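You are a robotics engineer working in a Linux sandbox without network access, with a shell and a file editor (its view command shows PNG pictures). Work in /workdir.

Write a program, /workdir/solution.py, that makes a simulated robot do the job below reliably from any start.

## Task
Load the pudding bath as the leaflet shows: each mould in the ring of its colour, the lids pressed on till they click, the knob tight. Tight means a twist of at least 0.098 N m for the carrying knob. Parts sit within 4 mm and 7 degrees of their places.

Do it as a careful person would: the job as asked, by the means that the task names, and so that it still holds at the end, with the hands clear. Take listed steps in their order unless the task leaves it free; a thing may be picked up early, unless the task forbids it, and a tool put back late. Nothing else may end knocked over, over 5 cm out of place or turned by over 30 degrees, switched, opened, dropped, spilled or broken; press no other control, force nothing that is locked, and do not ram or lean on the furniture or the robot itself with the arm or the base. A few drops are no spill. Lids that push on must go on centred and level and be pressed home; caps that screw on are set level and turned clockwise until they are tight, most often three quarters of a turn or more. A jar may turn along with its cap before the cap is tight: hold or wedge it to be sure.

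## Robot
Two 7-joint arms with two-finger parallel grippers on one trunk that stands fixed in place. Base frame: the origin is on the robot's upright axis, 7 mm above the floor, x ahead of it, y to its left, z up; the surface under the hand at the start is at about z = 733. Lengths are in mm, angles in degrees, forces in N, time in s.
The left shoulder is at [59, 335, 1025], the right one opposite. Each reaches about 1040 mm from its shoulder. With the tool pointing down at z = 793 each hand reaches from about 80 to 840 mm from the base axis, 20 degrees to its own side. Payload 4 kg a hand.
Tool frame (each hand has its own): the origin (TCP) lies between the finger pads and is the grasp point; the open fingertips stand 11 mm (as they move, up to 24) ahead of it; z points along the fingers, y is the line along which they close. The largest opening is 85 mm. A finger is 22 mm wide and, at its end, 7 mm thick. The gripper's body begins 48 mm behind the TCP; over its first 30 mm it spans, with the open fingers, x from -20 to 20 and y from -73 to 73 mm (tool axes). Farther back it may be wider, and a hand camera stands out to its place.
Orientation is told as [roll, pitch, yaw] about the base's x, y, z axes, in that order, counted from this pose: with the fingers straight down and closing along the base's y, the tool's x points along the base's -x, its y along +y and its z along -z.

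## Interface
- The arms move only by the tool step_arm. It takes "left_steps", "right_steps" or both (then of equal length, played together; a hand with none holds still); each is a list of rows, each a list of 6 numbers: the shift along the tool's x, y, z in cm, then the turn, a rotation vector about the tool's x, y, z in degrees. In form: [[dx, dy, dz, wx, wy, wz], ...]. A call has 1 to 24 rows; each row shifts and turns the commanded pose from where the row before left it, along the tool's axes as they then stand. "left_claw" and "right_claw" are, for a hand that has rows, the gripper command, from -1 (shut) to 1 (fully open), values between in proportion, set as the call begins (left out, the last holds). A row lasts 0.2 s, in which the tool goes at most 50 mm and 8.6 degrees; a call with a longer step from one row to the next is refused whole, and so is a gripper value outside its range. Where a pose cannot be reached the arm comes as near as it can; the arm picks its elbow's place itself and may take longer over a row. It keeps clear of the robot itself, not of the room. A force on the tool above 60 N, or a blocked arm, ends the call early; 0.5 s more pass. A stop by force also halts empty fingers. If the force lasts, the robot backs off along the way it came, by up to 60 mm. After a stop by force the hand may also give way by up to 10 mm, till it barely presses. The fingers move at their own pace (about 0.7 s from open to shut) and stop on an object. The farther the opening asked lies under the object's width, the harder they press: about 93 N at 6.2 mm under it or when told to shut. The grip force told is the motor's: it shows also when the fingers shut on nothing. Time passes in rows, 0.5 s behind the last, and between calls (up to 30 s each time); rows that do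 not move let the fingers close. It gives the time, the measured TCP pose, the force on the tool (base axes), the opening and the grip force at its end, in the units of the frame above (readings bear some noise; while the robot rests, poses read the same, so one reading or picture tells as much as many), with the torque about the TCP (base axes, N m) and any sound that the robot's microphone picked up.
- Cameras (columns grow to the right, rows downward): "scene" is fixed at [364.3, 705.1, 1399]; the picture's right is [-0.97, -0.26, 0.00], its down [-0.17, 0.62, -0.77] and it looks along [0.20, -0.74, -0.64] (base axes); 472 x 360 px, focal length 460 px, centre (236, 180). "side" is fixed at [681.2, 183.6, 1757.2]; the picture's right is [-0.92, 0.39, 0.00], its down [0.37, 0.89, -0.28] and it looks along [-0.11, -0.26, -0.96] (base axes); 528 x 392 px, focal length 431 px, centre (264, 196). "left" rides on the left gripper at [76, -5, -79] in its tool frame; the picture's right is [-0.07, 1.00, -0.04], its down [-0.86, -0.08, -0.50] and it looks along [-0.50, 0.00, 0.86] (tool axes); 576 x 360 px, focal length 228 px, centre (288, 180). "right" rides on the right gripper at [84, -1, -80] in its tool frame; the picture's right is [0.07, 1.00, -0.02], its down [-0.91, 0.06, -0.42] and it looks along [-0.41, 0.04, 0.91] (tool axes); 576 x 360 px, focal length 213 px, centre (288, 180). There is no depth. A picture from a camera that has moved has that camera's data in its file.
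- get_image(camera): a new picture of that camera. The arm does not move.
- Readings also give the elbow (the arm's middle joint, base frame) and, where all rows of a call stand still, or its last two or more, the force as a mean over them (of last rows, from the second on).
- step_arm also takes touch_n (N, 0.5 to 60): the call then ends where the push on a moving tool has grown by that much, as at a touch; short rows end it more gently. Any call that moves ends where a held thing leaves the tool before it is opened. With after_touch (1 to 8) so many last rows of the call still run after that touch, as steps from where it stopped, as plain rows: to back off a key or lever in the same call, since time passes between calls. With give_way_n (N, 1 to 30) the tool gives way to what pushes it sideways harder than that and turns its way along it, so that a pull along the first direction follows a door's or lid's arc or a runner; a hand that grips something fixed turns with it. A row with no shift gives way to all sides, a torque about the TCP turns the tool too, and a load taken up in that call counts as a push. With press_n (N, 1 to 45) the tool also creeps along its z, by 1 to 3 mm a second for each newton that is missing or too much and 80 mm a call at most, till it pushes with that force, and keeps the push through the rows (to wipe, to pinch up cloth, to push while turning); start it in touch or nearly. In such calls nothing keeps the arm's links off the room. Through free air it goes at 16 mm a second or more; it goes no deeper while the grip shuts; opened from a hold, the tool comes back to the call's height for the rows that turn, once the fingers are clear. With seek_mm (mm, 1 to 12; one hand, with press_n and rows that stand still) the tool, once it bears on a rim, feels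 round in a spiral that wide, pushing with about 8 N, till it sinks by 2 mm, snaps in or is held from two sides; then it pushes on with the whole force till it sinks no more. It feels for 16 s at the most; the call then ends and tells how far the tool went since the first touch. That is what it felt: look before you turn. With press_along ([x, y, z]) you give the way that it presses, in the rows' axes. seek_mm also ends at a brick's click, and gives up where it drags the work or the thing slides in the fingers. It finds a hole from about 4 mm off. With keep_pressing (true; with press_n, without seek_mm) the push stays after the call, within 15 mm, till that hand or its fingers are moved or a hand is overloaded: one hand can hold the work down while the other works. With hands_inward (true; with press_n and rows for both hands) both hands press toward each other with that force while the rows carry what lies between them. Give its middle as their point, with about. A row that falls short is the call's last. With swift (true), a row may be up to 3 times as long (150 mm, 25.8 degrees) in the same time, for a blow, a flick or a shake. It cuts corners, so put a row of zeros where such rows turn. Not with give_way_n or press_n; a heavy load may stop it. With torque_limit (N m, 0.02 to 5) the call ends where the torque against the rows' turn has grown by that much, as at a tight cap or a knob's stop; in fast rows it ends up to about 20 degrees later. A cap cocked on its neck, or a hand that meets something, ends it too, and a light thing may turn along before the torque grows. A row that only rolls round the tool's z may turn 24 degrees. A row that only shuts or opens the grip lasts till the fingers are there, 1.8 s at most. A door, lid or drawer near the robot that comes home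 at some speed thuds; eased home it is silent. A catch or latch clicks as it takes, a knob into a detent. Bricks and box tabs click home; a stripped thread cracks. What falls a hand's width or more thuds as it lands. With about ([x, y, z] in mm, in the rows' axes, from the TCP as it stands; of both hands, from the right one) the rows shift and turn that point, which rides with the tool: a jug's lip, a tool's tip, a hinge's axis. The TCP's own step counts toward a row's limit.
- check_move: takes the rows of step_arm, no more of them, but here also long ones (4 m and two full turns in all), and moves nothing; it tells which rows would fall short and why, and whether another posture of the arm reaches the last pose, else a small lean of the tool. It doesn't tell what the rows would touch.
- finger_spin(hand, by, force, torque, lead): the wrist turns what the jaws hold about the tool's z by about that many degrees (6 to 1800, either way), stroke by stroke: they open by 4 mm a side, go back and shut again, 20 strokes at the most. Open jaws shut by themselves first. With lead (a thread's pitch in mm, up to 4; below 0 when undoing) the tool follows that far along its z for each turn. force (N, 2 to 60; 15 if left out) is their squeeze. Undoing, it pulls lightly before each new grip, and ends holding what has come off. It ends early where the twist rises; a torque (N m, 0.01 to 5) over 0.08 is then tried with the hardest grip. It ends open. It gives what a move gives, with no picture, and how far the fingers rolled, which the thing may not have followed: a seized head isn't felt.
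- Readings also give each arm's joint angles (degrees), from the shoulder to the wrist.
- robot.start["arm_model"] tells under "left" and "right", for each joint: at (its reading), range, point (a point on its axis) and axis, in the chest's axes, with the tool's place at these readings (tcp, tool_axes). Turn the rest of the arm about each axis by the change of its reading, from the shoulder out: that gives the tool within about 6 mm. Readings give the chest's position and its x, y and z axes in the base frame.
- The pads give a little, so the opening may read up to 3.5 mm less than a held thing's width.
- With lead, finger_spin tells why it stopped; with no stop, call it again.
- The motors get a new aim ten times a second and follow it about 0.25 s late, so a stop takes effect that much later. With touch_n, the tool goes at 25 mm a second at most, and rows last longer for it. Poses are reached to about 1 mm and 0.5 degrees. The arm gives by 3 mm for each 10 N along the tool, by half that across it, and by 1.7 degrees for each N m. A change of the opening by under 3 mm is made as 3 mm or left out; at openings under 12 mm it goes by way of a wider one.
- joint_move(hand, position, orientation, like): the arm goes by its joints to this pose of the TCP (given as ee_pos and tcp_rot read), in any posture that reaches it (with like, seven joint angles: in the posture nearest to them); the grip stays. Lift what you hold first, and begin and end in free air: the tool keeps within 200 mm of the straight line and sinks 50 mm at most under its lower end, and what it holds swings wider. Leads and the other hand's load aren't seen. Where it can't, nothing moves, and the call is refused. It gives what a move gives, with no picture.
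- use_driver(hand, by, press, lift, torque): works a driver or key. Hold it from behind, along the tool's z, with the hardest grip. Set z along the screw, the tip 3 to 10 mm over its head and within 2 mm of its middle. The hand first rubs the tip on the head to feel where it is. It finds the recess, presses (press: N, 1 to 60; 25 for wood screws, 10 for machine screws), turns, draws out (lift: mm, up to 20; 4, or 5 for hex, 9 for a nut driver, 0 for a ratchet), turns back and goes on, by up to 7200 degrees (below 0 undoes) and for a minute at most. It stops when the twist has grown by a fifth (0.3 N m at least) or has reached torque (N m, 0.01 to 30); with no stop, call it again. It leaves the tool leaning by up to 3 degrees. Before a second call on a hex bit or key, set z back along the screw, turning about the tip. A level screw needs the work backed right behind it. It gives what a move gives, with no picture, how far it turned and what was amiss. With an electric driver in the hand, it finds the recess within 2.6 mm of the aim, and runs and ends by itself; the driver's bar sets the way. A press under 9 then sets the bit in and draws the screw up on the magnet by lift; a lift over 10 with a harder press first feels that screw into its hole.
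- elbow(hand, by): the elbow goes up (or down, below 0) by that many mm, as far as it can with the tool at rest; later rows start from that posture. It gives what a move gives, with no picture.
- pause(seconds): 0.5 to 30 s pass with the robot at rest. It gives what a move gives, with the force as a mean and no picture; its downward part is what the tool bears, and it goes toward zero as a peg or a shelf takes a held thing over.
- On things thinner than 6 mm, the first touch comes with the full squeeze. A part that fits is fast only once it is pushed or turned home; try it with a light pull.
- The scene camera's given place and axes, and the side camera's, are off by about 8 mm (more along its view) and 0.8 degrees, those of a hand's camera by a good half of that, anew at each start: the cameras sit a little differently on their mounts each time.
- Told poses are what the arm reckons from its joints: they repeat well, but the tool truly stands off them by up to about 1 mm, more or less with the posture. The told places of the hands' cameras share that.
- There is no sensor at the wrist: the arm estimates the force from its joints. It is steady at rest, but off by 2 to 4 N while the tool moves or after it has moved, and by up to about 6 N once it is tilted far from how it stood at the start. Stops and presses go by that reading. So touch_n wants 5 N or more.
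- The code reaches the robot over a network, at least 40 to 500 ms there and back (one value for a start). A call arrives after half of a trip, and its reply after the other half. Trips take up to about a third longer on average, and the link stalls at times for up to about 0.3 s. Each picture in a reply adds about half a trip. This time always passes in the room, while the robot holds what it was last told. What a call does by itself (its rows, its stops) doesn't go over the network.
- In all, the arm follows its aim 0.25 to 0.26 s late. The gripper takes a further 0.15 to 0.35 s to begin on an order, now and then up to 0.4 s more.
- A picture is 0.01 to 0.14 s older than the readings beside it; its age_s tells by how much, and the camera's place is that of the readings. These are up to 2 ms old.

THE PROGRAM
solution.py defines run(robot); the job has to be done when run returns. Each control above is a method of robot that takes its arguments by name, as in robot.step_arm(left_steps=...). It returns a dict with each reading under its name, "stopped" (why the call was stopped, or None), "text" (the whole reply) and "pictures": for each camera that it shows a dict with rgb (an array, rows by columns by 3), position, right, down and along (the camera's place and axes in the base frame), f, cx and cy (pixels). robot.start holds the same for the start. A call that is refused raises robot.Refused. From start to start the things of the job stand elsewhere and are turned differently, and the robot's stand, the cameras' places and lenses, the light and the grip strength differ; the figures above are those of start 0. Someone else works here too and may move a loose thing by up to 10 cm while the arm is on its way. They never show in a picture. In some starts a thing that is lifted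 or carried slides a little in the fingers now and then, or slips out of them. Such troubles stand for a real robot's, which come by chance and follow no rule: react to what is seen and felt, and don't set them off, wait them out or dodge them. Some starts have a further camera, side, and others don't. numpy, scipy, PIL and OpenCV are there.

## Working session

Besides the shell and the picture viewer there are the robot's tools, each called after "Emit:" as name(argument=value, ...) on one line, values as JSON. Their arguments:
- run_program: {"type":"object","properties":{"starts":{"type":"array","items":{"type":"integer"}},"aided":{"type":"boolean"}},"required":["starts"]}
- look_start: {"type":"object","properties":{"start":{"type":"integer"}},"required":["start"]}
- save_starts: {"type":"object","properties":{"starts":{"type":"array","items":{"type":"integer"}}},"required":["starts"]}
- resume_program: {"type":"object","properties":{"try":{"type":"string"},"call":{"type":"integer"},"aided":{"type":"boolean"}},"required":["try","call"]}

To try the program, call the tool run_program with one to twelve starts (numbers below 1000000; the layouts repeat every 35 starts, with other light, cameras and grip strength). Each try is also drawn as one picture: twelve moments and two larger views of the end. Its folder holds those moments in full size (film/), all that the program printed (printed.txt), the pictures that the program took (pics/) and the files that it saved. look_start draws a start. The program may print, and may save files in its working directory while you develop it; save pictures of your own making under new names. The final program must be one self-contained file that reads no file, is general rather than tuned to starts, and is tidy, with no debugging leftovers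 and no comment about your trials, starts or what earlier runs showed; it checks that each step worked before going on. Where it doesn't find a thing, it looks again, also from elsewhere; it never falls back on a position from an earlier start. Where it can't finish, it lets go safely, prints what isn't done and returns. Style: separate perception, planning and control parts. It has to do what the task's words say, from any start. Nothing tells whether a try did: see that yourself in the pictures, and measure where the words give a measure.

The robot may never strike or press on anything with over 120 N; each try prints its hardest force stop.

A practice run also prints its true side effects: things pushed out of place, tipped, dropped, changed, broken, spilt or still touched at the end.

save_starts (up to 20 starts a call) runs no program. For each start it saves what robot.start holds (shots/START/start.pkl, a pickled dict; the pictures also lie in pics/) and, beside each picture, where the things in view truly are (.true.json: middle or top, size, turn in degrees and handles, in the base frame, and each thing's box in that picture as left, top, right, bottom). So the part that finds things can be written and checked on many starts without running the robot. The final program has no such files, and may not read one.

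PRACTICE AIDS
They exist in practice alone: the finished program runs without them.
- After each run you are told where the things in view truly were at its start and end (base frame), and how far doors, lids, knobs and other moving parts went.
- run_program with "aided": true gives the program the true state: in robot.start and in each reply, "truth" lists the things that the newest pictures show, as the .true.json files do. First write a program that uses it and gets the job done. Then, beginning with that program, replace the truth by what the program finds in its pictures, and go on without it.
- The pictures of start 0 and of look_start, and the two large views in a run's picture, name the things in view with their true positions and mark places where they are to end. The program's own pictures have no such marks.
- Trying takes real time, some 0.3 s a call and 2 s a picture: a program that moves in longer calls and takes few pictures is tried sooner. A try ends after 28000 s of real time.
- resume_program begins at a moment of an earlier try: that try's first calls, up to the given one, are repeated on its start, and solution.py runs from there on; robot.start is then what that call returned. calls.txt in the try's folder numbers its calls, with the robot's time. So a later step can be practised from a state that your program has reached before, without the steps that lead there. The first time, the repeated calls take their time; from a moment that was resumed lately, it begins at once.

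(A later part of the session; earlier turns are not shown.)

```bash
cd /workdir/dev; cat p4_control.py
```

```text
# ======================================================================================
# Control
# ======================================================================================

STILL = [0.0] * 6
ROW_SHIFT, ROW_TURN, CALL_ROWS = 42.0, 8.0, 20
EASY_POSTURE = [0.0, 20.0, 0.0, 110.0, 0.0, 50.0, 0.0]
TOUCH = 6.0


class Link:
    """The robot's calls; keeps the newest readings and all the sounds heard."""

    def __init__(self, robot):
        self.robot, self.readings, self.sounds = robot, dict(robot.start), []

    def call(self, name, **arguments):
        try:
            reply = getattr(self.robot, name)(**arguments)
        except self.robot.Refused as refusal:
            raise Trouble(f"the robot refused a call ({refusal})") from refusal
        self.readings.update(reply)
        self.sounds += [line for line in reply["text"].splitlines() if line.startswith("heard")]
        return reply

    def clicks(self):
        return sum("snap" in sound or "click" in sound for sound in self.sounds)


class Arm:
    """One arm with its gripper."""

    def __init__(self, link, hand):
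        self.link, self.hand = link, hand
        self._heading = outward(hand, self.tcp) - SIDE[hand] * self._reading("joint angles")[6]

    def _reading(self, name):
        return np.array(self.link.readings[f"{self.hand}_{name}"], float)

    @property
    def tcp(self):
        return self._reading("ee_pos")

    @property
    def axes(self):
        return Rotation.from_euler("xyz", self._reading("tcp_rot"), degrees=True).as_matrix() @ np.diag([-1.0, 1.0, -1.0])

    @property
    def pose(self):
        """The present pose, with the heading counted on through all the turns that the wrist has made."""
        camera_side = self.axes[:, 0]
        heading = self._heading + wrap(bearing(camera_side) - self._heading)
        return Pose(self.tcp, heading, float(np.degrees(np.arcsin(camera_side[2]))))

    @property
    def twisted(self):
        """Whether the shoulder or the wrist has swung through to its other side, where it has little room left."""
        joints = self._reading("joint angles")
        return max(abs(joints[0]), abs(joints[4])) > 110

    @property
    def gap(self):
        return float(np.clip(self._reading("finger_gap"), 0.0, 85.0))

    @property
    def force(self):
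        return self._reading("ft_force")

    @property
    def twist(self):
        """The torque on the tool about the upright axis; it grows against a clockwise turn."""
        return float(self._reading("moment")[2])

    def grips(self, width):
        """Whether the fingers press on something about that wide."""
        return self._reading("grasp_force") > 3.0 and -4.5 < self.gap - width < 3.0

    def picture(self):
        return self.link.call("get_image", camera=self.hand)["pictures"][self.hand]

    def _send(self, rows, gap=None, **options):
        """Plays the rows. Returns whether they were cut short. A torque limit holds over all the calls that they take."""
        if gap is not None:
            options[f"{self.hand}_claw"] = float(np.clip(gap / 42.5 - 1, -1, 1))
        most_twist = self.twist + options.get("torque_limit", np.inf)
        for part in np.array_split(np.array(rows, float), -(-len(rows) // CALL_ROWS)):
            stopped = self.link.call("step_arm", **{f"{self.hand}_steps": part.tolist()}, **options)["stopped"]
            self._heading = self.pose.heading
            if stopped or self.twist > most_twist:
                return True
        return False

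    def untwist(self):
        """Takes an easy posture with the tool where it is."""
        self.link.call("joint_move", hand=self.hand, position=self.tcp.tolist(),
                       orientation=self._reading("tcp_rot").tolist(), like=EASY_POSTURE)

    def follow(self, poses, gap=None, pace=1.0, **options):
        """Goes through the poses, easing in and out. Returns whether it was stopped on the way."""
        way = [self.pose, *poses]
        spans = [max(np.linalg.norm(b.tcp - a.tcp) / ROW_SHIFT, np.hypot(b.heading - a.heading, b.tilt - a.tilt) / ROW_TURN)
                 for a, b in zip(way, way[1:])]
        marks = np.cumsum([0.0, *spans]) / pace + 1e-6 * np.arange(len(way))
        speeds = [1.0] if marks[-1] < 0.3 else [0.5, *[1.0] * int(marks[-1]), 0.5]
        tcp, axes, rows = self.tcp, self.axes, []
        for place in np.interp(np.cumsum(speeds) / sum(speeds) * marks[-1], marks, np.arange(len(way))):
            leg = min(int(place), len(way) - 2)
            pose = way[leg].blend(way[leg + 1], place - leg)
            turn = Rotation.from_matrix(axes.T @ pose.axes).as_rotvec(degrees=True)
            turn *= min(1.0, 8.5 / (np.linalg.norm(turn) + 1e-9))
            rows.append([*(pose.tcp - tcp) @ axes / 10, *turn])
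            tcp, axes = pose.tcp, axes @ turned(turn)
        return self._send(rows + [STILL], gap, **options)

    def shift(self, shift, turn=0.0):
        """One short step from the commanded pose, along the base's axes and about the upright one."""
        return self._send([[*np.asarray(shift) @ self.axes / 10, *turn * UP @ self.axes], STILL, STILL])

    def set_gap(self, gap):
        self._send([STILL, STILL], gap)

    def descend(self, tcp, stages):
        """Feels its way down, taking out its error at each of these heights over tcp. Returns whether it met something.

        A touch counts once it is felt twice running, as the joints' friction can feign one.
        """
        return any(all(self.follow([self.pose._replace(tcp=tcp + height * UP)], pace=0.08, touch_n=TOUCH) for _ in range(2))
                   for height in stages)

    def feel_for_hole(self):
        """Touches down on places round the present one until the tool sinks deeper; else it comes back."""
        first = self.tcp
        for shift in (*circle(2.2, 0.0, 6), 0.0):
            self.descend(first + shift, (1.5, -8))
            if self.tcp[2] < first[2] - 2:
                return

    def press(self, most, lowest, done):
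        """Pushes straight down, harder step by step, then lets up.

        It ends one step after done(), at the force `most`, or where the tool has sunk to the height `lowest`.
        """
        rest, gone = self.force, np.zeros(3)
        for _ in range(24):
            home, sideways = done(), (self.force - rest) * [1, 1, 0]
            step = np.clip(0.2 * sideways, -1.0, 1.0) - 3.0 * UP
            gone += step
            if self.shift(step):
                return
            if home or (self.force - rest)[2] > most or self.tcp[2] < lowest:
                break
        for _ in range(2):
            self.shift(-gone / 2)


class Hand(Arm):
    """An arm with its camera and its load, moving about the scene."""

    def __init__(self, link, hand, scene):
        super().__init__(link, hand)
        self.scene, self.eye, self.other = scene, Eye(), None
        self.load = self._width = self._lie = self._source = None

    def _send(self, rows, gap=None, **options):
        stopped = super()._send(rows, gap, **options)
        if self.load:
            load, (foot, axes) = self.load, self._lie
            load.foot, load.axes = self.tcp + self.axes @ foot, self.axes @ axes
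            if not self.grips(self._width):
                self.load = None
                self.scene.lose(load)
                raise Trouble(f"the {load.name} slipped out of the fingers")
        return stopped

    def _note_lie(self, seen):
        self._lie = (seen.foot - self.tcp) @ self.axes, self.axes.T @ seen.axes
        self.scene.move(self.load, replace(seen, on=self))

    def _travel(self, pose, gap):
        way = route(self.scene, self.hand, self.pose, pose, self.gap if gap is None else gap, self.load)
        if self.follow(way, gap, pace=0.6 if self.load else 1.0) or np.linalg.norm(self.tcp - pose.tcp) > 12:
            raise Trouble(f"the {self.hand} hand was stopped on its way")

    def park(self):
        rest = rest_pose(self.hand, self.scene.table)
        if apart(self.tcp, rest.tcp) > 20:
            self._travel(rest, NARROW)
        if self.twisted:
            self.untwist()

    def go(self, pose, gap=None):
        self.other.park()
        self._travel(pose, gap)

    def look(self, pose=None):
        """A view from that pose, or from where the hand is."""
        if pose:
            self.go(pose, None if self.load else NARROW)
        picture = self.picture()
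        return View(self.eye, picture, self.tcp, self.axes, self.gap)

    def look_down_on(self, point, heading, tilt):
        hanging = HOLDS[self.load.kind].lowest * self.load.scale if self.load else 0.0
        return self.look(close_viewpoint(self.scene, self.hand, point, heading, tilt, self.gap, hanging))

    def hover(self, part, heading, tilt):
        """Opens the fingers over the part, clear of anything that may have been put next to it."""
        pose, gap = grasp_pose(part, heading, tilt), width_of(part) + HOLDS[part.kind].margin
        self.go(pose.at_height(max(part.top, self.scene.table + MOULD_TOP * part.scale) + 14 + fingertip(gap)), gap)

    def close_on(self, part, pose, width):
        """Comes down round the part from over it and shuts the fingers on it."""
        if self.descend(pose.tcp, (self.tcp[2] - pose.tcp[2] - 8, 6, 0)):
            self.shift(2.5 * UP)
            if self.tcp[2] > pose.tcp[2] + 5:
                raise Trouble(f"the fingers met something over the {part.name}")
        self.set_gap(width - HOLDS[part.kind].squeeze)
        if not self.grips(width):
            self.set_gap(width + 10)
            raise Trouble(f"the fingers did not get hold of the {part.name}")

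    def take(self, part, pose, width):
        self.close_on(part, pose, width)
        self.load, self._width, self._source = part, width, self.pose
        across = self.axes[:, 1]
        squared = part.moved(0.0, np.degrees(part.axes[:, 2] @ across) * np.cross(across, part.axes[:, 2]))
        self._note_lie(squared.moved(across * ((self.tcp - part.foot) @ across)))

    def watch_load(self):
        """Looks whether the load has slid in the fingers, and notes how it lies now."""
        load = self.load
        seen = measure_held(load, self.look(), self.axes) or load
        if load.kind == "rack" or apart(seen.foot, load.foot) > 4 or seen.lean > 2.5:
            self._note_lie(seen)
        elif abs(seen.foot[2] - load.foot[2]) > 2.5:
            self._note_lie(load.moved((seen.foot - load.foot) * UP))

    def set_down(self, goal, heading):
        """Lowers the load to its goal until it bears. Returns how far over the goal it stopped."""
        over = (HOLDS[goal.kind].entry * goal.scale if goal.on else 0.0) + 6.0
        self.go(setting_pose(self.pose, self.load, goal, heading).shifted((over + 13) * UP))
        self.watch_load()
        self.follow([setting_pose(self.pose, self.load, goal, heading).shifted((over + 8) * UP)])
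        if not self.descend(self.tcp + goal.foot - self.load.foot, (over + 3, over - 2, -16)):
            raise Trouble(f"the {goal.name} found nothing to rest on")
        if goal.on and goal.kind == "knob" and self.load.foot[2] > goal.foot[2] + 1.8:
            self.feel_for_hole()
        return self.load.foot[2] - goal.foot[2]

    def let_go(self, part):
        """Opens the fingers and lifts them clear of the part."""
        self.load = None
        self.set_gap(self.gap + 10)
        self.follow([self.pose.at_height(part.top + 14 + fingertip(0.0))], pace=0.4)

    def leave(self, place):
        """Lets go of the load, which stands at that place."""
        part = self.load
        self.scene.move(part, place)
        self.let_go(part)

    def lay_down(self, pose):
        """Lowers the load toward that pose until it bears, and leaves it to settle as it will."""
        part = self.load
        self.go(pose.shifted(30 * UP))
        self.descend(pose.tcp, (15, -25))
        self.let_go(part)
        self.scene.lose(part)

    def free(self):
        """Puts back what the hand carries, or lets go of what it has hold of, and lifts the fingers clear."""
        if self.load:
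            self.lay_down(self._source)
        elif self.grips(self.gap):
            self.set_gap(self.gap + NARROW)
        heights = np.arange(self.tcp[2] + 20, self.scene.table + 200, 20)
        if len(heights):
            self.follow([drawn_in(self.hand, self.pose.at_height(z)) for z in heights], pace=0.4)

    def swing(self, knob, heading, sink=0.0, **options):
        """Goes round the knob's axis to that heading, sinking by so much. Returns whether it was stopped."""
        start = self.pose
        shares = np.linspace(0, 1, int(abs(heading - start.heading) / 15) + 2)[1:]
        return self.follow([grasp_pose(knob, start.heading + share * (heading - start.heading), start.tilt)
                            .shifted(-share * sink * UP) for share in shares], **options)

    def wind_back(self, knob, heading):
        self.set_gap(width_of(knob) + 10)
        self.swing(knob, heading)

    def wring(self, twist, most):
        """Grips hard, turns clockwise by single degrees (`most` at the most) until it feels that twist, and lets go.

        Returns how far the torque fell on letting go. That is free of the drift which it has while the arm moves.
        """
        rest = self.twist
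        self.set_gap(0.0)
        for _ in range(most):
            self.shift(np.zeros(3), -1.0)
            if self.twist > rest + twist:
                break
        held = self.twist
        self.set_gap(self.gap + 10)
        return held - self.twist
```

```bash
cd /workdir/dev; cat p3_planning.py
```

```text
# ======================================================================================
# Planning
# ======================================================================================

UPPER_ARM, FOREARM, WRIST_BEHIND, ARM_REACH = 422.0, 314.5, 309.5, 722.0
HEADINGS = np.arange(-130.0, 131.0, 10.0)  # what the wrist allows, counted from straight away from the shoulder
TILTS = (0.0, 5.0, 10.0, 15.0, 20.0, 24.0, 28.0)
STEEP_TILTS = np.arange(-35.0, 56.0, 10.0)
CAMERA = np.array([80.0, 0.0, -80.0])  # in the tool frame
BODY_BOXES = [((-42, 42), (-42, 42), (-130, -66)), ((42, 102), (-22, 22), (-125, -62)), ((-62, -42), (-22, 22), (-130, -78)),
              ((-45, 45), (-45, 45), (-190, -160))]
CLUTTER_HEIGHT = 100.0
PASSING = 12.0  # the room left beside and over things in passing
NARROW = 14.0  # the opening of an idle hand


class Hold(NamedTuple):
    """How a kind of part is held, in nominal measures over its foot."""
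    width: float
    height: float  # where the tool's axis crosses the part's
    lowest: float  # how far down the fingers reach
    squeeze: float  # how far under the width the jaws are driven
    margin: float  # how much wider the jaws are as they come down
    entry: float  # how deep it goes into or over its base


HOLDS = {
    "rack": Hold(2 * POST_RADIUS, 60.0, 43.0, 20.0, 22.0, PAN_TOP - PAN_FLOOR),
    "mould": Hold(2 * MOULD_RADIUS - 0.5, MOULD_TOP - 2, MOULD_TOP - 16, 3.0, 16.0, PLATE_TOP - MOULD_SEAT),
    "lid": Hold(2 * STEM_RADIUS, 19.5, LID_DECK + 2.5, 20.0, 18.0, MOULD_TOP - LID_SEAT),
    "knob": Hold(2 * KNOB_RADIUS + 1, 19.0, KNOB_COLLAR, 6.0, 16.0, STUD_TOP - POST_TOP - THREAD_LENGTH),
}
# Parts that lie on their side or upside down are taken across their bodies: (width, height).
SIDE_HOLDS = {"mould": (49.5, 32.0), "lid": (2 * LID_RADIUS, LID_DECK / 2), "knob": (2 * KNOB_RADIUS + 1, 17.0)}


class Transfer(NamedTuple):
    hand: str
    tilt: float
    pick_heading: float
    place_heading: float
    cost: float


class Righting(NamedTuple):
    hand: str
    width: float
    pick: Pose
    place: Pose
    cost: float


def width_of(thing):
    return HOLDS[thing.kind].width * thing.scale


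def pose_on(point, lowest, gap, heading, tilt):
    """The pose whose axis runs through the point and whose fingers reach down to the height `lowest`."""
    pose, lean = Pose(point, heading, tilt), np.radians(tilt)
    beyond = (point[2] - lowest - 11.0 * abs(np.sin(lean))) / np.cos(lean)
    return pose.shifted(pose.axes[:, 2] * (beyond - fingertip(gap)))


def grasp_pose(thing, heading, tilt):
    hold = HOLDS[thing.kind]
    return pose_on(thing.at(hold.height * UP), thing.at(hold.lowest * UP)[2], width_of(thing), heading, tilt)


def poke_pose(point, heading, tilt):
    """The pose in which the shut fingers touch the point: with their flat ends or, tilted, with their lower edge."""
    pose = Pose(point, heading, tilt)
    return pose.shifted(-pose.axes @ [-10.5 if tilt else 0.0, 0.0, fingertip(0.0)])


def setting_pose(pose, load, goal, heading):
    """The pose that brings the load, as it lies in the hand at `pose`, upright to its goal."""
    upright = load.axes[:, 2] @ pose.axes
    if load.kind == "rack":
        heading += wrap(pose.heading + goal.yaw - load.yaw - heading)
    setting = Pose(goal.foot, heading, float(np.degrees(np.arctan2(upright[0], -upright[2]))))
    return setting.shifted(setting.axes @ ((pose.tcp - load.foot) @ pose.axes))


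def wrist_of(hand, pose):
    """Where the wrist is, counted from the shoulder."""
    return pose.tcp - WRIST_BEHIND * pose.axes[:, 2] - shoulder(hand)


def reaches(hand, *poses):
    return all(np.linalg.norm(wrist_of(hand, pose)) < ARM_REACH for pose in poses)


def bends_well(hand, pose):
    """Whether, with the elbow up, the wrist is bent downward, within its range and not close to the shoulder."""
    wrist = wrist_of(hand, pose)
    span, out = np.linalg.norm(wrist), toward(bearing(wrist))
    if span > ARM_REACH or wrist @ out < 270:
        return False
    slope = np.arcsin(wrist[2] / span) - np.arccos((span ** 2 + FOREARM ** 2 - UPPER_ARM ** 2) / (2 * span * FOREARM))
    forearm, under = np.cos(slope) * out + np.sin(slope) * UP, np.sin(slope) * out - np.cos(slope) * UP
    return pose.axes[:, 2] @ under > 0.15 and pose.axes[:, 2] @ forearm > -0.3


def drawn_in(hand, pose):
    """The pose, brought toward the shoulder until the arm reaches it."""
    while not reaches(hand, pose):
        pose = pose.shifted(-4.0 * toward(outward(hand, pose.tcp)))
    return pose


def hand_points(gap):
    """Points on the hand and its camera, in the tool frame."""
    def spread(low, high):
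        return np.linspace(low, high, int(abs(high - low) / 9) + 2)

    return np.concatenate([np.stack(np.meshgrid(spread(*x), spread(*y), z), axis=-1).reshape(-1, 3)
                           for x, y, z in finger_boxes(gap) + BODY_BOXES])


def underside(thing):
    """Points that cover a thing as seen from below."""
    if thing.kind == "rack":
        length, width, _ = BOXES["rack"][0]
        return thing.at([(x, y, 0) for x in np.linspace(-length, length, 25) for y in np.linspace(-width, width, 5)])
    return thing.at(np.concatenate([circle(max(r0, r1), z, 16) for z0, z1, r0, r1 in CONES[thing.kind] for z in (z0, z1)]))


def pose_costs(scene, hand, poses, gap, things, lift):
    """What speaks against each pose: nearness to things and clutter, a wound wrist. Infinite if it cannot be taken."""
    costs = np.full(len(poses), np.inf)
    able = [i for i, pose in enumerate(poses) if reaches(hand, pose, pose.shifted(lift * UP))]
    if able:
        shape = hand_points(gap)
        points = np.stack([poses[i].tcp + shape @ poses[i].axes.T for i in able])
        room = clearance(points, [thing for thing in things if apart(thing.foot, poses[0].tcp) < 300])
        over_clutter = np.maximum(10 - scene.clutter.distance_of(points).min(axis=1), 0)
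        wound = np.array([abs(poses[i].heading - outward(hand, poses[i].tcp)) for i in able])
        costs[able] = np.where((room > 1.5) & (wound < 140),
                               (np.maximum(13 - room, 0) / 4) ** 2 + over_clutter / 15 + wound / 200, np.inf)
    return costs


def plan_transfer(scene, thing, goal):
    """The best way for one hand to take the thing and set it down as `goal` stands; None if there is none.

    A round part may be set down at any heading. How a rack is taken fixes how it is set down.
    """
    plans, others = [], scene.things(thing, thing.on, goal.on if thing.kind != "mould" else None)
    turn, keeps_turn = wrap(goal.yaw - thing.yaw), thing.kind == "rack"
    for hand, tilt in itertools.product(SIDE, TILTS if thing.lean < 4 else STEEP_TILTS[2:]):
        picks = outward(hand, thing.foot) + HEADINGS
        picks += (bearing(thing.axes[:, 2]) - picks + 5) % 10 - 5
        pick_costs = pose_costs(scene, hand, [grasp_pose(thing, heading, tilt) for heading in picks],
                                width_of(thing) + HOLDS[thing.kind].margin, others, scene.table + 105 - thing.foot[2])
        tilts = tilt - np.array([thing.slant(heading) for heading in picks])
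        pick_costs += (toward(picks + 90) @ thing.axes[:, 2] / 0.03) ** 2 + np.where(np.abs(tilts - 24) < 36, np.abs(tilts) / 7, np.inf)
        if not np.isfinite(pick_costs).any():
            continue
        for places in (picks + turn, picks + turn - 360 * np.sign(turn)) if keeps_turn else (outward(hand, goal.foot) + HEADINGS,):
            place_costs = pose_costs(scene, hand, [grasp_pose(goal, *angles) for angles in zip(places, tilts)],
                                     width_of(thing) + 10, others, 60.0)
            costs = pick_costs[:, None] + place_costs + np.abs(picks[:, None] - places) / 300
            if keeps_turn:
                costs[~np.eye(len(picks), dtype=bool)] = np.inf
            i, j = np.unravel_index(costs.argmin(), costs.shape)
            stretch = (apart(shoulder(hand), thing.foot) + apart(shoulder(hand), goal.foot)) / 400
            plans.append(Transfer(hand, tilt, picks[i], places[j], costs[i, j] + stretch))
    return min((plan for plan in plans if np.isfinite(plan.cost)), key=lambda plan: plan.cost, default=None)


def first_transfer(scene, thing, goals):
    """The plan for the first of the goals to which the thing can be brought, and that goal."""
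    for goal in goals:
        plan = plan_transfer(scene, thing, goal)
        if plan:
            return plan, goal
    raise Trouble(f"no hand can move the {thing.name}")


def plan_reach(scene, thing, pose_for, gap):
    """The best hand and pose, out of pose_for(heading, tilt), for working on a thing where it stands."""
    options = []
    for hand, tilt in itertools.product(SIDE, TILTS):
        poses = [pose_for(heading, tilt) for heading in outward(hand, thing.foot) + HEADINGS]
        costs = pose_costs(scene, hand, poses, gap, scene.things(thing, thing.on), 20.0)
        options.append((costs.min() + tilt / 4 + apart(shoulder(hand), thing.foot) / 400, hand, poses[costs.argmin()]))
    cost, hand, pose = min(options, key=lambda option: option[0])
    if not np.isfinite(cost):
        raise Trouble(f"no hand can get at the {thing.name}")
    return hand, pose


def plan_strokes(knob):
    """The hand and tilt that turn the knob best, and the headings between which a stroke runs."""
    hand = min(SIDE, key=lambda hand: apart(shoulder(hand), knob.foot))
    middle = outward(hand, knob.foot)

    def half_stroke(tilt):
        return max(itertools.takewhile(lambda swing: reaches(hand, grasp_pose(knob, middle + swing, tilt)),
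                                       HEADINGS[HEADINGS >= 0]), default=0.0)

    tilt = max(TILTS, key=lambda tilt: half_stroke(tilt) - 2 * tilt)
    if half_stroke(tilt) < 20:
        raise Trouble("no hand can turn the knob")
    return hand, tilt, middle + half_stroke(tilt), middle - half_stroke(tilt)


def free_spots(scene, part):
    """The part as it would stand on free places that both hands reach, the nearest first."""
    spots = Grid(((400, -300), (640, 300)), 10.0).points.reshape(-1, 3) + scene.table * UP
    room = np.minimum(clearance(spots[:, None], scene.things(part)), scene.clutter.distance_of(spots))
    chosen = []
    for spot in spots[np.argsort(-room)][:np.sum(room > 55)]:
        if all(apart(spot, shoulder(hand)) < 680 for hand in SIDE) and all(apart(spot, other) > 70 for other in chosen):
            chosen.append(spot)
    return [replace(part, foot=spot, axes=np.eye(3), on=None) for spot in sorted(chosen, key=lambda spot: apart(spot, part.foot))]


def plan_righting(scene, part):
    """The best way to take a part that is astray and to set it on a free spot, as near upright as the wrist allows."""
    hold, others, plans = HOLDS[part.kind], scene.things(part), []
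    width, height = np.array(SIDE_HOLDS[part.kind] if part.lean > 60 else hold[:2]) * part.scale
    askew = 31.0 if part.kind == "lid" else 56.0

    def across(point, heading, tilt):
        pose, lean = Pose(point, heading, tilt), np.radians(tilt)
        lowest = point[2] - 9.0 * np.cos(lean) - 11.0 * abs(np.sin(lean))
        return pose.shifted(pose.axes[:, 2] * (9.0 - fingertip(width)) + max(scene.table + 3 - lowest, 0) * UP)

    def pick_pose(heading, tilt):
        if part.lean > 60:
            return across(part.foot + height * part.axes[:, 2], heading, tilt)
        upright, pose = grasp_pose(replace(part, axes=np.eye(3)), heading, tilt - part.slant(heading)), Pose(part.foot, heading, tilt)
        return pose.shifted(pose.axes @ ((upright.tcp - part.foot) @ upright.axes))

    def rated(hand, poses, gap):
        poses = [pose for pose in poses if bends_well(hand, pose)]
        return poses, pose_costs(scene, hand, poses, gap, others, 60.0) + [(pose.tilt / 40 - 0.25) ** 2 for pose in poses]

    for hand in SIDE:
        headings = [heading for heading in outward(hand, part.foot) + HEADINGS[2:-2]
                    if abs(part.axes[:, 2] @ toward(heading + 90)) < (0.09 if part.lean > 30 else 0.2)]
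        picks, pick_costs = rated(hand, [pick_pose(heading, tilt) for heading in headings for tilt in STEEP_TILTS
                                         if part.lean > 60 or abs(tilt - part.slant(heading)) < askew], width + 16)
        for spot in free_spots(scene, part)[:5] if picks else ():
            places, place_costs = rated(hand, [across(spot.foot + 25 * UP, heading, tilt) for tilt in STEEP_TILTS
                                               for heading in outward(hand, spot.foot) + HEADINGS[4:-4:3]], width + 10)
            for (pick, pick_cost), (place, place_cost) in itertools.product(zip(picks, pick_costs), zip(places, place_costs)):
                lean = abs(wrap(part.slant(pick.heading) + place.tilt - pick.tilt))
                cost = pick_cost + place_cost + lean / 4 + abs(place.heading - pick.heading) / 300
                plans.append(Righting(hand, width, pick, place, cost + apart(spot.foot, part.foot) / 400))
    if not any(np.isfinite(plan.cost) for plan in plans):
        raise Trouble(f"no hand can get at the fallen {part.name}")
    return min(plans, key=lambda plan: plan.cost)


def passing_height(scene, way, points, load=None):
    """The lowest TCP height at which points that ride with the tool pass over everything along the way."""
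    poses = [a.blend(b, share).at_height(0.0) for a, b in zip(way, way[1:])
             for share in np.linspace(0, 1, int(max(apart(a.tcp, b.tcp) / 12, apart(a[1:], b[1:]) / 6)) + 2)]
    swept = np.concatenate([pose.tcp + points @ pose.axes.T for pose in poses])
    ground = np.full(len(swept), scene.table + 1.3 * CLUTTER_HEIGHT)
    if scene.clutter:
        ground = scene.table + CLUTTER_HEIGHT * (scene.clutter.distance_of(swept) < PASSING)
    for thing in scene.things(load):
        for beside, top in columns(swept, thing):
            ground = np.where(beside < PASSING, np.maximum(ground, top), ground)
    return float((ground - swept[:, 2]).max() + PASSING)


def route(scene, hand, start, goal, gap, load=None):
    """Poses that lead from start to goal over whatever lies between. A rack is turned only over its goal."""
    points, way = hand_points(gap), [start, goal]
    if load:
        points = np.concatenate([points, (underside(load) - start.tcp) @ start.axes])
        if load.kind == "rack" and abs(goal.heading - start.heading) > 40:
            way.insert(1, goal._replace(heading=start.heading))
    height = passing_height(scene, way, points, load)
    if not load:
        height = max(height, scene.table + 110)
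    way = [pose.at_height(max(height, pose.tcp[2])) for pose in way]
    return [drawn_in(hand, a.blend(b, share)) for a, b in zip(way, way[1:]) for share in np.linspace(0, 1, 9)] + [goal]


def viewpoint(hand, target, heading, tilt, height, beyond):
    """The pose that holds the camera `height` over the target and `beyond` past it, or the nearest in reach."""
    pose = Pose(target + height * UP + beyond * toward(heading), heading, tilt)
    return drawn_in(hand, pose.shifted(-pose.axes @ CAMERA))


def close_viewpoint(scene, hand, target, heading, tilt, gap, hanging=0.0):
    """A low viewpoint nearly straight over the target, with room for a load that hangs so far under the fingers."""
    pose = viewpoint(hand, target, heading, tilt, 175.0, 30.0 - tilt)
    under = circle(LID_RADIUS + 5, fingertip(gap) + hanging, 16)
    height = passing_height(scene, [pose, pose], np.concatenate([hand_points(gap), under]))
    return drawn_in(hand, pose.at_height(max(pose.tcp[2], height)))


def survey_viewpoints(hand, table, round_number):
    """High viewpoints over this hand's half of the bench; they differ from round to round."""
    shift = 20.0 * toward(120.0 * round_number + 90) * bool(round_number)
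    stations = [(480, 160, 10), (420, 40, 20), (540, 160, 20), (600, 100, 28),
                (660, 160, 28), (720, 160, 28), (720, 280, 28), (480, 220, 0)]
    return [viewpoint(hand, [x, y * SIDE[hand] - 30.0, table] + shift, 0.0, tilt, 350.0, 0.0) for x, y, tilt in stations]


def inspection_viewpoints(hand, point):
    """Viewpoints that show a point from four sides."""
    middle, far = outward(hand, point), apart(shoulder(hand), point) > 560
    stations = [(-120, 22, 200, -10), (0, 28, 210, -85), (120, 22, 200, -10), (0, 0, 215, 80)] if far else [
        (-120, 0, 200, 30), (0, 0, 220, 15), (120, 0, 200, 30), (0, 0, 200, 100)]
    return [viewpoint(hand, point + aside * toward(middle + 90), middle, *rest) for aside, *rest in stations]


def calibration_viewpoints(hand, rack, heading):
    """Viewpoints from all round the rack, beginning at the end that is nearer to the present heading."""
    middle = outward(hand, rack.foot)
    stations = [(0, -130, 0, 215, 70), (0, -65, 14, 230, 30), (-150, 0, 28, 300, -40), (0, 0, 28, 200, 0),
                (150, 0, 28, 300, -40), (0, 65, 14, 230, 30), (0, 130, 0, 215, 70)]
    poses = [viewpoint(hand, rack.at(PLATE_TOP * UP) + aside * toward(middle + 90), middle + swing, *rest)
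             for aside, swing, *rest in stations]
    return poses if heading < middle else poses[::-1]


def overview(hand, thing):
    """The viewpoint that shows the whole of the pan or the rack from above."""
    return viewpoint(hand, thing.at(PAN_TOP * UP), thing.yaw % 180 - 90, 26.0, 240.0, 0.0)


def rest_pose(hand, table):
    return Pose(np.array([400.0, 400.0 * SIDE[hand], table + 250.0]), 0.0, 0.0)
```

```bash
cd /workdir/dev; grep -n "^def \|^class \|    def " p2_perception.py p1_common.py; sed -n '/^def measure_loaded/,/^def sits/p' p2_perception.py | head -120
```

```text
p2_perception.py:16:def tint(angle):
p2_perception.py:21:def likeness(rgb, name):
p2_perception.py:26:def chroma(rgb):
p2_perception.py:30:def hue(rgb):
p2_perception.py:34:class Grid:
p2_perception.py:37:    def __init__(self, corners=BENCH, cell=2.0):
p2_perception.py:43:    def about(cls, point, reach, cell=2.0):
p2_perception.py:46:    def read(self, values, points):
p2_perception.py:52:    def peaks(self, values, least, count):
p2_perception.py:60:class Eye:
p2_perception.py:67:class View:
p2_perception.py:70:    def __init__(self, eye, picture, tcp, axes, gap):
p2_perception.py:85:    def _table_colour(self, rgb, fingers):
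p2_perception.py:95:    def origin(self):
p2_perception.py:99:    def axes(self):
p2_perception.py:102:    def project(self, points):
p2_perception.py:106:    def on_level(self, pixels, z):
p2_perception.py:111:    def sample(self, pixels):
p2_perception.py:115:    def colours(self, points):
p2_perception.py:118:    def shows(self, point):
p2_perception.py:121:    def from_above(self, grid, z):
p2_perception.py:125:    def hidden(self, points, things):
p2_perception.py:138:def stronger(weights):
p2_perception.py:143:def darker(inside, outside):
p2_perception.py:147:def browner(inside, outside):
p2_perception.py:151:def different(inside, outside):
p2_perception.py:155:def rim(thing, view, radius, near_z, far_z, about=(0.0, 0.0, 0.0)):
p2_perception.py:161:def oblong(length, width, z, corner, side_step, end_step):
p2_perception.py:169:def contours(thing, view):
p2_perception.py:195:def lid_rims(rack, view):
p2_perception.py:201:def plate_edges(rack, view):
p2_perception.py:206:def outline(part, view):
p2_perception.py:229:class Trace:
p2_perception.py:232:    def __init__(self, view, thing, reach, others, edges=contours):
p2_perception.py:252:    def misfit(self, thing):
p2_perception.py:255:    def agreement(self, thing):
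p2_perception.py:262:def fit(thing, views, freedom, others=(), reaches=(5.0, 2.5, 1.5), edges=contours):
p2_perception.py:267:    def moved(values):
p2_perception.py:270:    def misfit(values):
p2_perception.py:281:def align(thing, view, others=(), edges=contours, reach=24.0):
p2_perception.py:293:def measure(thing, view, things):
p2_perception.py:308:def measure_loaded(rack, view, things):
p2_perception.py:316:def measure_held(load, view, tool_axes):
p2_perception.py:327:def calibrate(eye, rack, views, others, sized):
p2_perception.py:329:    def adopt(values):
p2_perception.py:333:    def misfit(values):
p2_perception.py:357:def find_rack(views, table):
p2_perception.py:383:def find_pan(views, table, scale):
p2_perception.py:409:def colours_about(view, thing, radii):
p2_perception.py:415:def mould_colour(view, mould):
p2_perception.py:431:def looks_like(kind, rgb):
p2_perception.py:441:def sits(part, view, things):
p2_perception.py:450:def stands_out(view, thing):
p2_perception.py:464:def find_round(view, kind, foot_z, scale, grid, others=()):
p2_perception.py:487:def find_loose(views, table, scale):
p2_perception.py:503:def paint(part, rgb):
p2_perception.py:513:def find_blobs(part, views, table, grid, things):
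p2_perception.py:532:def has_own_colours(mould, views):
p2_perception.py:541:def fit_fallen(part, views, table, things):
p2_perception.py:545:    def fitted(start, reaches):
p2_perception.py:558:def find_fallen(part, views, table, things, grid, least):
p2_perception.py:573:def fit_rack(guess, views, table):
p2_perception.py:584:class Clutter:
p2_perception.py:587:    def __init__(self, views, table, things):
p2_perception.py:606:    def distance_of(self, points):
p2_perception.py:611:class Scene:
p2_perception.py:614:    def __init__(self):
p2_perception.py:620:    def scale(self):
p2_perception.py:624:    def rack_on_rim(self):
p2_perception.py:627:    def things(self, *but):
p2_perception.py:630:    def loose(self, name=None):
p2_perception.py:634:    def borne(self, base, name):
p2_perception.py:638:    def move(self, thing, to):
p2_perception.py:646:    def level(self, table):
p2_perception.py:652:    def lose(self, part):
p2_perception.py:660:    def regain(self, part, seen):
p2_perception.py:667:    def take_stock(self, views):
p2_perception.py:681:    def refresh(self, view, about):
p1_common.py:54:class Trouble(Exception):
p1_common.py:58:def wrap(angle):
p1_common.py:62:def toward(angle):
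p1_common.py:68:def bearing(vector):
p1_common.py:72:def apart(a, b):
p1_common.py:77:def turned(rotation_vector):
p1_common.py:81:def circle(radius, z, count=72):
p1_common.py:86:class Thing:
p1_common.py:97:    def name(self):
p1_common.py:101:    def yaw(self):
p1_common.py:105:    def lean(self):
p1_common.py:109:    def middle(self):
p1_common.py:113:    def bottom(self):
p1_common.py:118:    def top(self):
p1_common.py:121:    def slant(self, heading):
p1_common.py:125:    def discs(self):
p1_common.py:131:    def at(self, points):
p1_common.py:135:    def moved(self, shift, turn=(0.0, 0.0, 0.0)):
p1_common.py:138:    def tipped(self, lean, way):
p1_common.py:144:def seated(part, base):
p1_common.py:150:def columns(points, thing):
p1_common.py:163:def clearance(points, things):
p1_common.py:174:class Pose(NamedTuple):
p1_common.py:181:    def axes(self):
p1_common.py:184:    def shifted(self, shift):
p1_common.py:187:    def at_height(self, z):
p1_common.py:190:    def blend(self, other, share):
p1_common.py:194:def shoulder(hand):
p1_common.py:198:def outward(hand, point):
p1_common.py:203:def fingertip(gap):
p1_common.py:208:def finger_boxes(gap):
def measure_loaded(rack, view, things):
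    """A rack whose rings are covered. It is found by the lids, which have some play, and measured by its plate."""
    higher = [thing for thing in things if thing.kind in ("rack", "knob")]
    rough, agreement = fit(align(rack, view, higher, lid_rims), [view], SLIDE_AND_TURN, higher, (4.5, 4.5), lid_rims)
    others = [thing.moved(rough.foot - rack.foot) for thing in things]
    return fit(rough, [view], SLIDE_AND_TURN, others, (3.0, 1.5), plate_edges)[0] if agreement > 0.56 else None


def measure_held(load, view, tool_axes):
    """The load as it lies between the fingers; None if the view leaves that in doubt."""
    x, y, z = tool_axes.T
    turns = {"rack": [y, load.axes[:, 2]], "mould": [y]}.get(load.kind, [])
    freedom = np.array([[*way, 0, 0, 0] for way in (x, y, z)] + [[0, 0, 0, *axis] for axis in turns])
    others = [load] if load.kind == "rack" else []
    trials = [fit(load.moved(-sunk * UP), [view], freedom, others, (6.0 if others else 3.0, 2.5, 1.2)) for sunk in (-4, 0, 4, 8)]
    seen, agreement = max(trials, key=lambda trial: trial[1] - 0.01 * np.linalg.norm(trial[0].foot - load.foot))
    return seen if agreement > 0.6 else None


def calibrate(eye, rack, views, others, sized):
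    """Finds how the camera sits from views of the rings from all round. Returns the rack's place and, unless sized, size."""
    def adopt(values):
        eye.offset = values[:6]
        return replace(rack.moved(values[6:9], values[9] * UP), scale=rack.scale + (0.0 if sized else values[10] / 100))

    def misfit(values):
        trial = adopt(values)
        belief = values * [0.05, 0.05, 0.05, 0.5, 0.5, 0.5, 0, 0, 0, 0, 0, 1]
        return np.concatenate([trace.misfit(trial) - values[11] for trace in traces] + [belief])

    before = eye.offset
    values = np.concatenate([before, np.zeros(6)])
    alone = [fit(rack, [view], np.eye(6)[[0, 1, 2, 5]], others, (14.0, 9.0, 5.0, 2.5))[0] for view in views]
    traces = [Trace(view, seen, 2.5, others) for view, seen in zip(views, alone)]
    for tolerance in (3.0, 1.0, 0.3):
        values = least_squares(misfit, values, loss="cauchy", f_scale=tolerance).x
        found = adopt(values)
        traces = [Trace(view, found, 2.0, others) for view in views]
    agreements = [trace.agreement(found) for trace in traces if trace.expected > 60]
    if len(agreements) < 3 or min(agreements) < 0.55:
        eye.offset = before
        raise Trouble("the views of the rack do not agree")
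    eye.calibrated = True
    eye.table = found.foot[2] - (PAN_FLOOR * found.scale if rack.on else 0.0)
    return found


# ---- Finding: each kind of part is sought in pictures laid onto the plane of its top.

def find_rack(views, table):
    """The rack, known by its row of four coloured rings."""
    grid, guesses = Grid(), []
    spokes = np.stack([circle(radius, 0.0, 16) for radius in range(22, 33, 2)])
    for view in views:
        rgb, rings = view.from_above(grid, table + PLATE_TOP), {}
        for colour in RING_AT:
            paint = np.clip(np.nan_to_num(likeness(rgb, colour)), 0, 0.12)
            hollow = (cv2.blur(paint, (33, 33)) > 0.006) & ~(chroma(rgb) > 0.2)
            rings[colour] = np.zeros(hollow.shape)
            around = grid.read(paint, grid.points[hollow][:, None, None] + spokes).max(axis=1)
            rings[colour][hollow] = np.sort(around, axis=1)[:, 2:9].mean(axis=1)
        spots = [(RING_AT[colour], point) for colour in RING_AT for _, point in grid.peaks(rings[colour], 0.04, 4)]
        for (first, a), (second, b) in itertools.combinations(spots, 2):
            if second > first and 0.8 < apart(a, b) / (second - first) < 1.2:
                unit = (b - a) / (second - first)
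                score = sum(grid.read(rings[colour], a + unit * (along - first)) for colour, along in RING_AT.items())
                foot = a - unit * first + table * UP
                guesses.append((score, view, Thing("rack", foot, np.linalg.norm(unit), turned(bearing(unit) * UP))))
    for score, view, guess in sorted(guesses, key=lambda guess: -guess[0])[:8]:
        rack, agreement = fit(guess, [view], SLIDE_AND_TURN)
        if score > 0.24 and agreement > 0.5:
            return rack
    return None


def find_pan(views, table, scale):
    """The pan, known as a dark oblong of its size with lighter ground on every side."""
    grid, guesses = Grid(cell=4.0), []
    inside = np.array([(x, y, 0) for x in np.linspace(-150, 150, 9) for y in (-37, 0, 37)], float)
    borders = np.array([[(x, sign * 58, 0) for x in np.linspace(-140, 140, 8)] for sign in (1, -1)]
                       + [[(sign * 190, y, 0) for y in np.linspace(-40, 40, 8)] for sign in (1, -1)], float)
    for view in views:
        rgb = view.from_above(grid, table + PAN_TOP * scale)
        dark = np.nan_to_num(np.clip((0.8 - rgb @ GREY - chroma(rgb)) / 0.25, 0, 1), nan=0.5)
        dark = cv2.blur(dark, (2, 2))
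        middles = grid.points[cv2.blur(dark, (15, 15)) > 0.6]
        trials = []
        for yaw in np.arange(-180.0, 0.0, 3.0) if len(middles) else ():
            axes = turned(yaw * UP)
            filled = grid.read(dark, middles[:, None] + scale * inside @ axes.T).mean(axis=1)
            beside = grid.read(dark, middles[:, None, None] + scale * borders @ axes.T).mean(axis=2)
            score = filled - (beside.mean(axis=1) + beside.max(axis=1)) / 2
            trials.append((score.max(), Thing("pan", middles[score.argmax()] + table * UP, scale, axes)))
        score, guess = max(trials, key=lambda trial: trial[0], default=(0.0, None))
        if score > 0.4:
            pan, agreement = fit(align(guess, view), [view], SLIDE_AND_TURN, reaches=(3.0, 2.0))
            guesses.append((score + agreement, pan))
    score, pan = max(guesses, key=lambda guess: guess[0], default=(0.0, None))
    return pan if score > 1.1 else None


def colours_about(view, thing, radii):
    """The colours that the view shows on circles about the thing's axis, at the height of its round face."""
    rgb = view.colours(thing.at(np.concatenate([circle(radius, FACE[thing.kind][1], 24) for radius in radii])))
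    return rgb[np.isfinite(rgb).all(axis=1)]


def mould_colour(view, mould):
    """The colour of a mould's rim, judged against its pudding; "" if it has none of the four."""
    band = np.stack([view.colours(mould.at(circle(radius, MOULD_TOP))) for radius in np.arange(21.5, 28)])
    band, face = band[:, np.isfinite(band).all(axis=(0, 2))], colours_about(view, mould, (6.0, 12.0))
    if min(band.shape[1], len(face)) < 20:
        return ""
    pudding = hue(np.median(face, axis=0))
    band = band / np.median(band @ GREY)
    aside = band @ tint(pudding + 86)
    signs = {"blue": np.median((band @ tint(HUE["blue"])).max(axis=0)) > 0.085,
             "green": np.median(aside.max(axis=0)) > 0.06,
             "red": np.median(aside.min(axis=0)) < -0.09,
             "yellow": np.median(band[2] @ tint(HUE["yellow"])) > 0.25}
```

```bash
cd /workdir/dev; sed -n '/^class Scene/,$p' p2_perception.py; cat x_job.py; cat lib.py; cat t30.py
```

```text
class Scene:
    """Where the things are, as last seen."""

    def __init__(self):
        self.table = USUAL_TABLE
        self.pan = self.rack = self.clutter = None
        self.parts, self.missing = [], []

    @property
    def scale(self):
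        return self.rack.scale

    @property
    def rack_on_rim(self):
        return self.pan is not None and self.rack.on is None and self.rack.foot[2] > self.table + 3.5

    def things(self, *but):
        return [thing for thing in (self.pan, self.rack, *self.parts) if thing is not None and thing not in but]

    def loose(self, name=None):
        """The parts that stand on the table; with a name, only those."""
        return [part for part in self.parts if part.on is None and name in (None, part.name)]

    def borne(self, base, name):
        """The part of that name that sits on the base, or None."""
        return next((part for part in self.parts if base and part.on is base and part.name == name), None)

    def move(self, thing, to):
        """Notes that the thing, with all that it bears, stands as `to` does."""
        turn = to.axes @ thing.axes.T
        for part in self.things():
            if part.on is thing:
                self.move(part, replace(part, foot=to.foot + turn @ (part.foot - thing.foot), axes=turn @ part.axes))
        thing.foot, thing.axes, thing.on = to.foot, to.axes, to.on

    def level(self, table):
        """Takes on the table's height as another camera sees it."""
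        for thing in self.things():
            thing.foot = thing.foot + (table - self.table) * UP
        self.table = table

    def lose(self, part):
        """Notes that it is no longer known where the part is."""
        part.on = None
        if part in self.parts:
            part.astray = True
            self.parts.remove(part)
            self.missing.append(part)

    def regain(self, part, seen):
        """Notes that a missing part lies as seen."""
        part.astray = seen.lean > 8 or abs(seen.foot[2] - self.table) > 4
        self.move(part, seen if part.astray else replace(seen, foot=np.append(seen.middle[:2], self.table), axes=np.eye(3)))
        self.missing.remove(part)
        self.parts.append(part)

    def take_stock(self, views):
        """Adds the loose parts that were not known yet, and misses those that are no longer where they stood."""
        unseen = self.loose()
        for seen in find_loose(views, self.table, self.scale):
            known = [part for part in self.parts + self.missing if part.name == seen.name]
            same = [part for part in known if part in unseen and not part.astray and apart(part.foot, seen.foot) < 15]
            if same:
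                unseen.remove(same[0])
                same[0].foot = seen.foot
            elif len(known) < (len(RING_AT) if seen.kind == "lid" else 1) and clearance(seen.foot[None], self.things()) > 5:
                self.parts.append(seen)
        for part in unseen:
            self.lose(part)

    def refresh(self, view, about):
        """Brings the loose parts about a point up to date. Returns how far each of those seen has moved."""
        grid, shifts = Grid.about(about, 150.0), {}
        seen = [thing for kind in FACE for _, thing in find_round(view, kind, self.table, self.scale, grid)]
        pairs = [(apart(part.foot, thing.foot), part, thing) for thing in seen for part in self.loose(thing.name)]
        for distance, part, thing in sorted(pairs, key=lambda pair: pair[0]):
            if distance < 130 and part not in shifts and thing in seen:
                seen.remove(thing)
                shifts[part], part.foot = distance, thing.foot
        return shifts


for _n in ['survey','seat_rack','seat_mould','close_mould','set_knob','tighten_knob','square_rack','nudge','approach','inspect','stand_up']: _wrap(Job,_n,tag=True)
for _n in ['set_down']: _wrap(Hand,_n,lambda r,*a:f'{r:.1f}',tag=True)
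_rf=Scene.refresh
def _refresh(s,v,about):
    r=_rf(s,v,about)
    for p in s.loose():
        if p not in r and apart(p.foot,about)<1: LOG('!! MISS',CMP(p),len(_REC)-1)
    return r
Scene.refresh=_refresh
_wrap(None,'measure',lambda r,t,*a:CMP(r) if r else '!! NONE '+CMP(t))
_wrap(Job,'survey',lambda r,s:''.join('\n      '+CMP(t) for t in s.scene.things()))
_wrap(Job,'approach',lambda r,s,p,g:f'{r[0]} {CMP(p)}')
_wrap(None,'measure_held',lambda r,l,*a:CMP(l)+' SEEN '+(CMP(r).split('yaw',1)[1] if r else '!! NONE'))
_wrap(Hand,'look_down_on',tag=True)
_wrap(None,'calibrate',lambda r,e,*a:f'{CMP(r)} s {r.scale:.4f} {e.offset.round(2)}')
_wrap(Scene,'refresh',lambda r,*a:{p.name:round(d,1) for p,d in r.items()})
_wrap(None,'find_fallen',lambda r,*a:[CMP(t) for t in r[:3]])
_wrap(None,'plan_righting',lambda r,s,p:f'!! RIGHT {p.name} {p.lean:.0f} {r.hand[0]} h{r.pick.heading:.0f} t{r.pick.tilt:.0f} > h{r.place.heading:.0f} t{r.place.tilt:.0f} c{r.cost:.0f}')
_wrap(None,'sits',lambda r,t,*a:('' if r else '!! NOSIT ')+CMP(t))
_wrap(Arm,'untwist',lambda r,a:'!! UNTWIST '+str(a._reading('joint angles').round()))
_run=run
def run(robot):
    t0=_time.process_time()
    try:_run(robot)
    except Exception as e:
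        LOG(_tb.format_exc());print('EXC',repr(e),_ST['n'])
    finally:
        _finish();print('calls',_ST['n'],'pics',len(_REC),'cpu',round(_time.process_time()-t0))
import os;os.environ["OMP_NUM_THREADS"]="1";os.environ["OPENBLAS_NUM_THREADS"]="1"
import os,pickle,json,glob,sys,time,re
D=os.path.dirname(os.path.abspath(__file__))
for f in sorted(glob.glob(D+'/p[1-5]_*.py')): exec(compile(open(f).read(),f,'exec'))
IDS=list(range(20))+[35,36,37,38,44,49,52,70,87,105]
def truth(i):
    d={}
    for f in glob.glob(f'/workdir/shots/{i}/pics/*.true.json'):
        for t in json.load(open(f))['things']: d[(t['name'],tuple(t['centre']))]=t
    return list(d.values())
def rmat(rpy): return Rotation.from_euler('xyz',rpy,degrees=True).as_matrix()@np.diag([-1.,1,-1])
def mkview(eye,h,pic,rd):
    v=View(eye,pic,np.array(rd[h+'_ee_pos']),rmat(rd[h+'_tcp_rot']),rd[h+'_finger_gap']);v.raw=pic['rgb'];return v
def short(n):
    return {'black iron pan':'pan','mould rack':'rack','mould lid':'lid','carrying knob':'knob'}.get(n,n.replace(' pudding mould',' mould'))
def nearest(tr,th):
    c=[t for t in tr if short(t['name'])==th.name]
    return min(c,key=lambda t:apart(t['centre'],th.foot)) if c else None
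def save(ims,cols,fn):
    ims=list(ims)
    while len(ims)%cols: ims.append(ims[0]*0)
    cv2.imwrite(fn,np.vstack([np.hstack(ims[i:i+cols]) for i in range(0,len(ims),cols)])[...,::-1])
def overlay(v,th,size=(300,300),pad=10,reach=2.5,others=(),text='',marks=True,edges=None):
    edges=edges or contours
    uv=np.concatenate([v.project(th.at(c[0])) for c in edges(th,v)])
    lo=np.maximum(uv.min(0)-pad,0);hi=np.minimum(uv.max(0)+pad,[576,360]);Z=min(size[0]/(hi-lo)[0],size[1]/(hi-lo)[1])
    im=cv2.warpAffine(np.nan_to_num(v.rgb,nan=.1),np.array([[Z,0,-lo[0]*Z],[0,Z,-lo[1]*Z]]),size,flags=cv2.INTER_CUBIC)
    im=np.clip(im*150,0,255).astype(np.uint8)
    if marks:
        for q in (uv-lo)*Z: cv2.circle(im,tuple(np.rint(q).astype(int)),1,(255,0,255),-1)
        for q in (Trace(v,th,reach,others,edges).pixels-lo)*Z: cv2.circle(im,tuple(np.rint(q).astype(int)),1,(0,255,255),-1)
    cv2.putText(im,text,(2,10),0,.36,(255,255,0));return im
def load(run):
    R=pickle.load(open(glob.glob(f'/workdir/runs/{run}/rec.pkl')[0],'rb'))
    for r in R: r['pic']['rgb']=cv2.imdecode(r['png'],1)
    return R
def rv(r,eyes): return mkview(eyes[r['hand']],r['hand'],r['pic'],r['rd'])
def alltruth(R):
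    d={}
    for r in R:
        for t in r['truth'] or []: d[(t['name'],tuple(t['centre']))]=t
    return list(d.values())
def tthing(t,sc):
    n=short(t['name']).split()
    return Thing(n[-1],np.r_[t['centre'][:2],t['foot_top_z'][0]],sc,turned(t['yaw']*UP),n[0] if len(n)>1 else '')
def surveyed(pat='01[12]_*'):
    cal=pickle.load(open('/workdir/dev/cal2.pkl','rb'))
    for run,(h,off,foot,yaw,s) in cal.items():
        R=load(run);tr=alltruth(R);eyes={k:Eye() for k in SIDE};vs=[rv(r,eyes) for r in R];eyes[h].offset=off
        yield run,R,tr,vs,Thing('rack',foot,s,turned(yaw*UP))
def eyes_of(run):
    eyes={k:Eye() for k in SIDE};h=None;s=None
    for l in open(f'/workdir/runs/{run}/log.txt'):
        m=re.search(r' pic \d+ (\w+)',l)
        if m:h=m[1]
        if '= calibrate' in l and not eyes[h].calibrated:
            z=float(re.search(r'rack \[.*?, .*?, (.*?)\]',l)[1]);first=s is None;s=float(re.search(r' s (\S+)',l)[1])
            eyes[h]=Eye(np.array(l[l.rindex('[')+1:l.rindex(']')].split(),float),z-(0 if first or z<T+3 else PAN_FLOOR*s),True);T=eyes[h].table
    for e in eyes.values():
        if not e.calibrated: e.table=T
    return eyes,s
def jobs(*pats):
    for pat in pats:
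        for d in sorted(glob.glob('/workdir/runs/'+pat)):
            run=os.path.basename(d);eyes,s=eyes_of(run);yield run,load(run),eyes,s
def rough(r,eyes):
    e=eyes[r['hand']];c=e.calibrated;e.calibrated=False;v=rv(r,eyes);e.calibrated=c;return v
def pmap(f,items):
    import multiprocessing as mp
    cv2.setNumThreads(1)
    with mp.get_context('fork').Pool(2) as p: return p.map(f,items,1)
def runs(*pats): return [os.path.basename(d) for pat in pats for d in sorted(glob.glob('/workdir/runs/'+pat))]
from lib import *
def one(run):
    out=[]
    try: eyes,s=eyes_of(run);R=load(run)
    except Exception: return out
    for i,r in enumerate(R):
        if r['tag'] in('square_rack',) or (r['tag'] in('survey','seat_rack') and (i+1==len(R) or R[i+1]['tag']!=r['tag']) and abs(r['rd'][r['hand']+'_ee_pos'][2]-eyes[r['hand']].table-170)<25):
            th=[tthing(t,s) for t in r['truth'] if short(t['name']).split()[-1] in CONES];v=rv(r,eyes)
            pan=[t for t in th if t.kind=='pan'][0];dz=eyes[r['hand']].table-pan.foot[2]
            for t in th:t.foot[2]+=dz
            o=[t for t in th if t is not pan]
            seen,a=fit(align(pan.moved(np.array([2.,1,0])),v,o),[v],SLIDE_AND_TURN,o,(3.,2.))
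            out.append((run,i,r['tag'][:6],a,*((seen.foot-pan.foot)@pan.axes)[:2],wrap(seen.yaw-pan.yaw)))
    return out
A=sum(pmap(one,runs('021*','025*')),[])
np.set_printoptions(suppress=True,linewidth=150)
for tag in('survey','seat_r','square'):
    X=np.array([a[3:] for a in A if a[2]==tag],float);print(tag,len(X));print(np.percentile(X,[0,5,50,95,100],axis=0).round(2).T)
print([(*a[:3],round(a[3],2)) for a in sorted(A,key=lambda a:a[3])[:14]])
```

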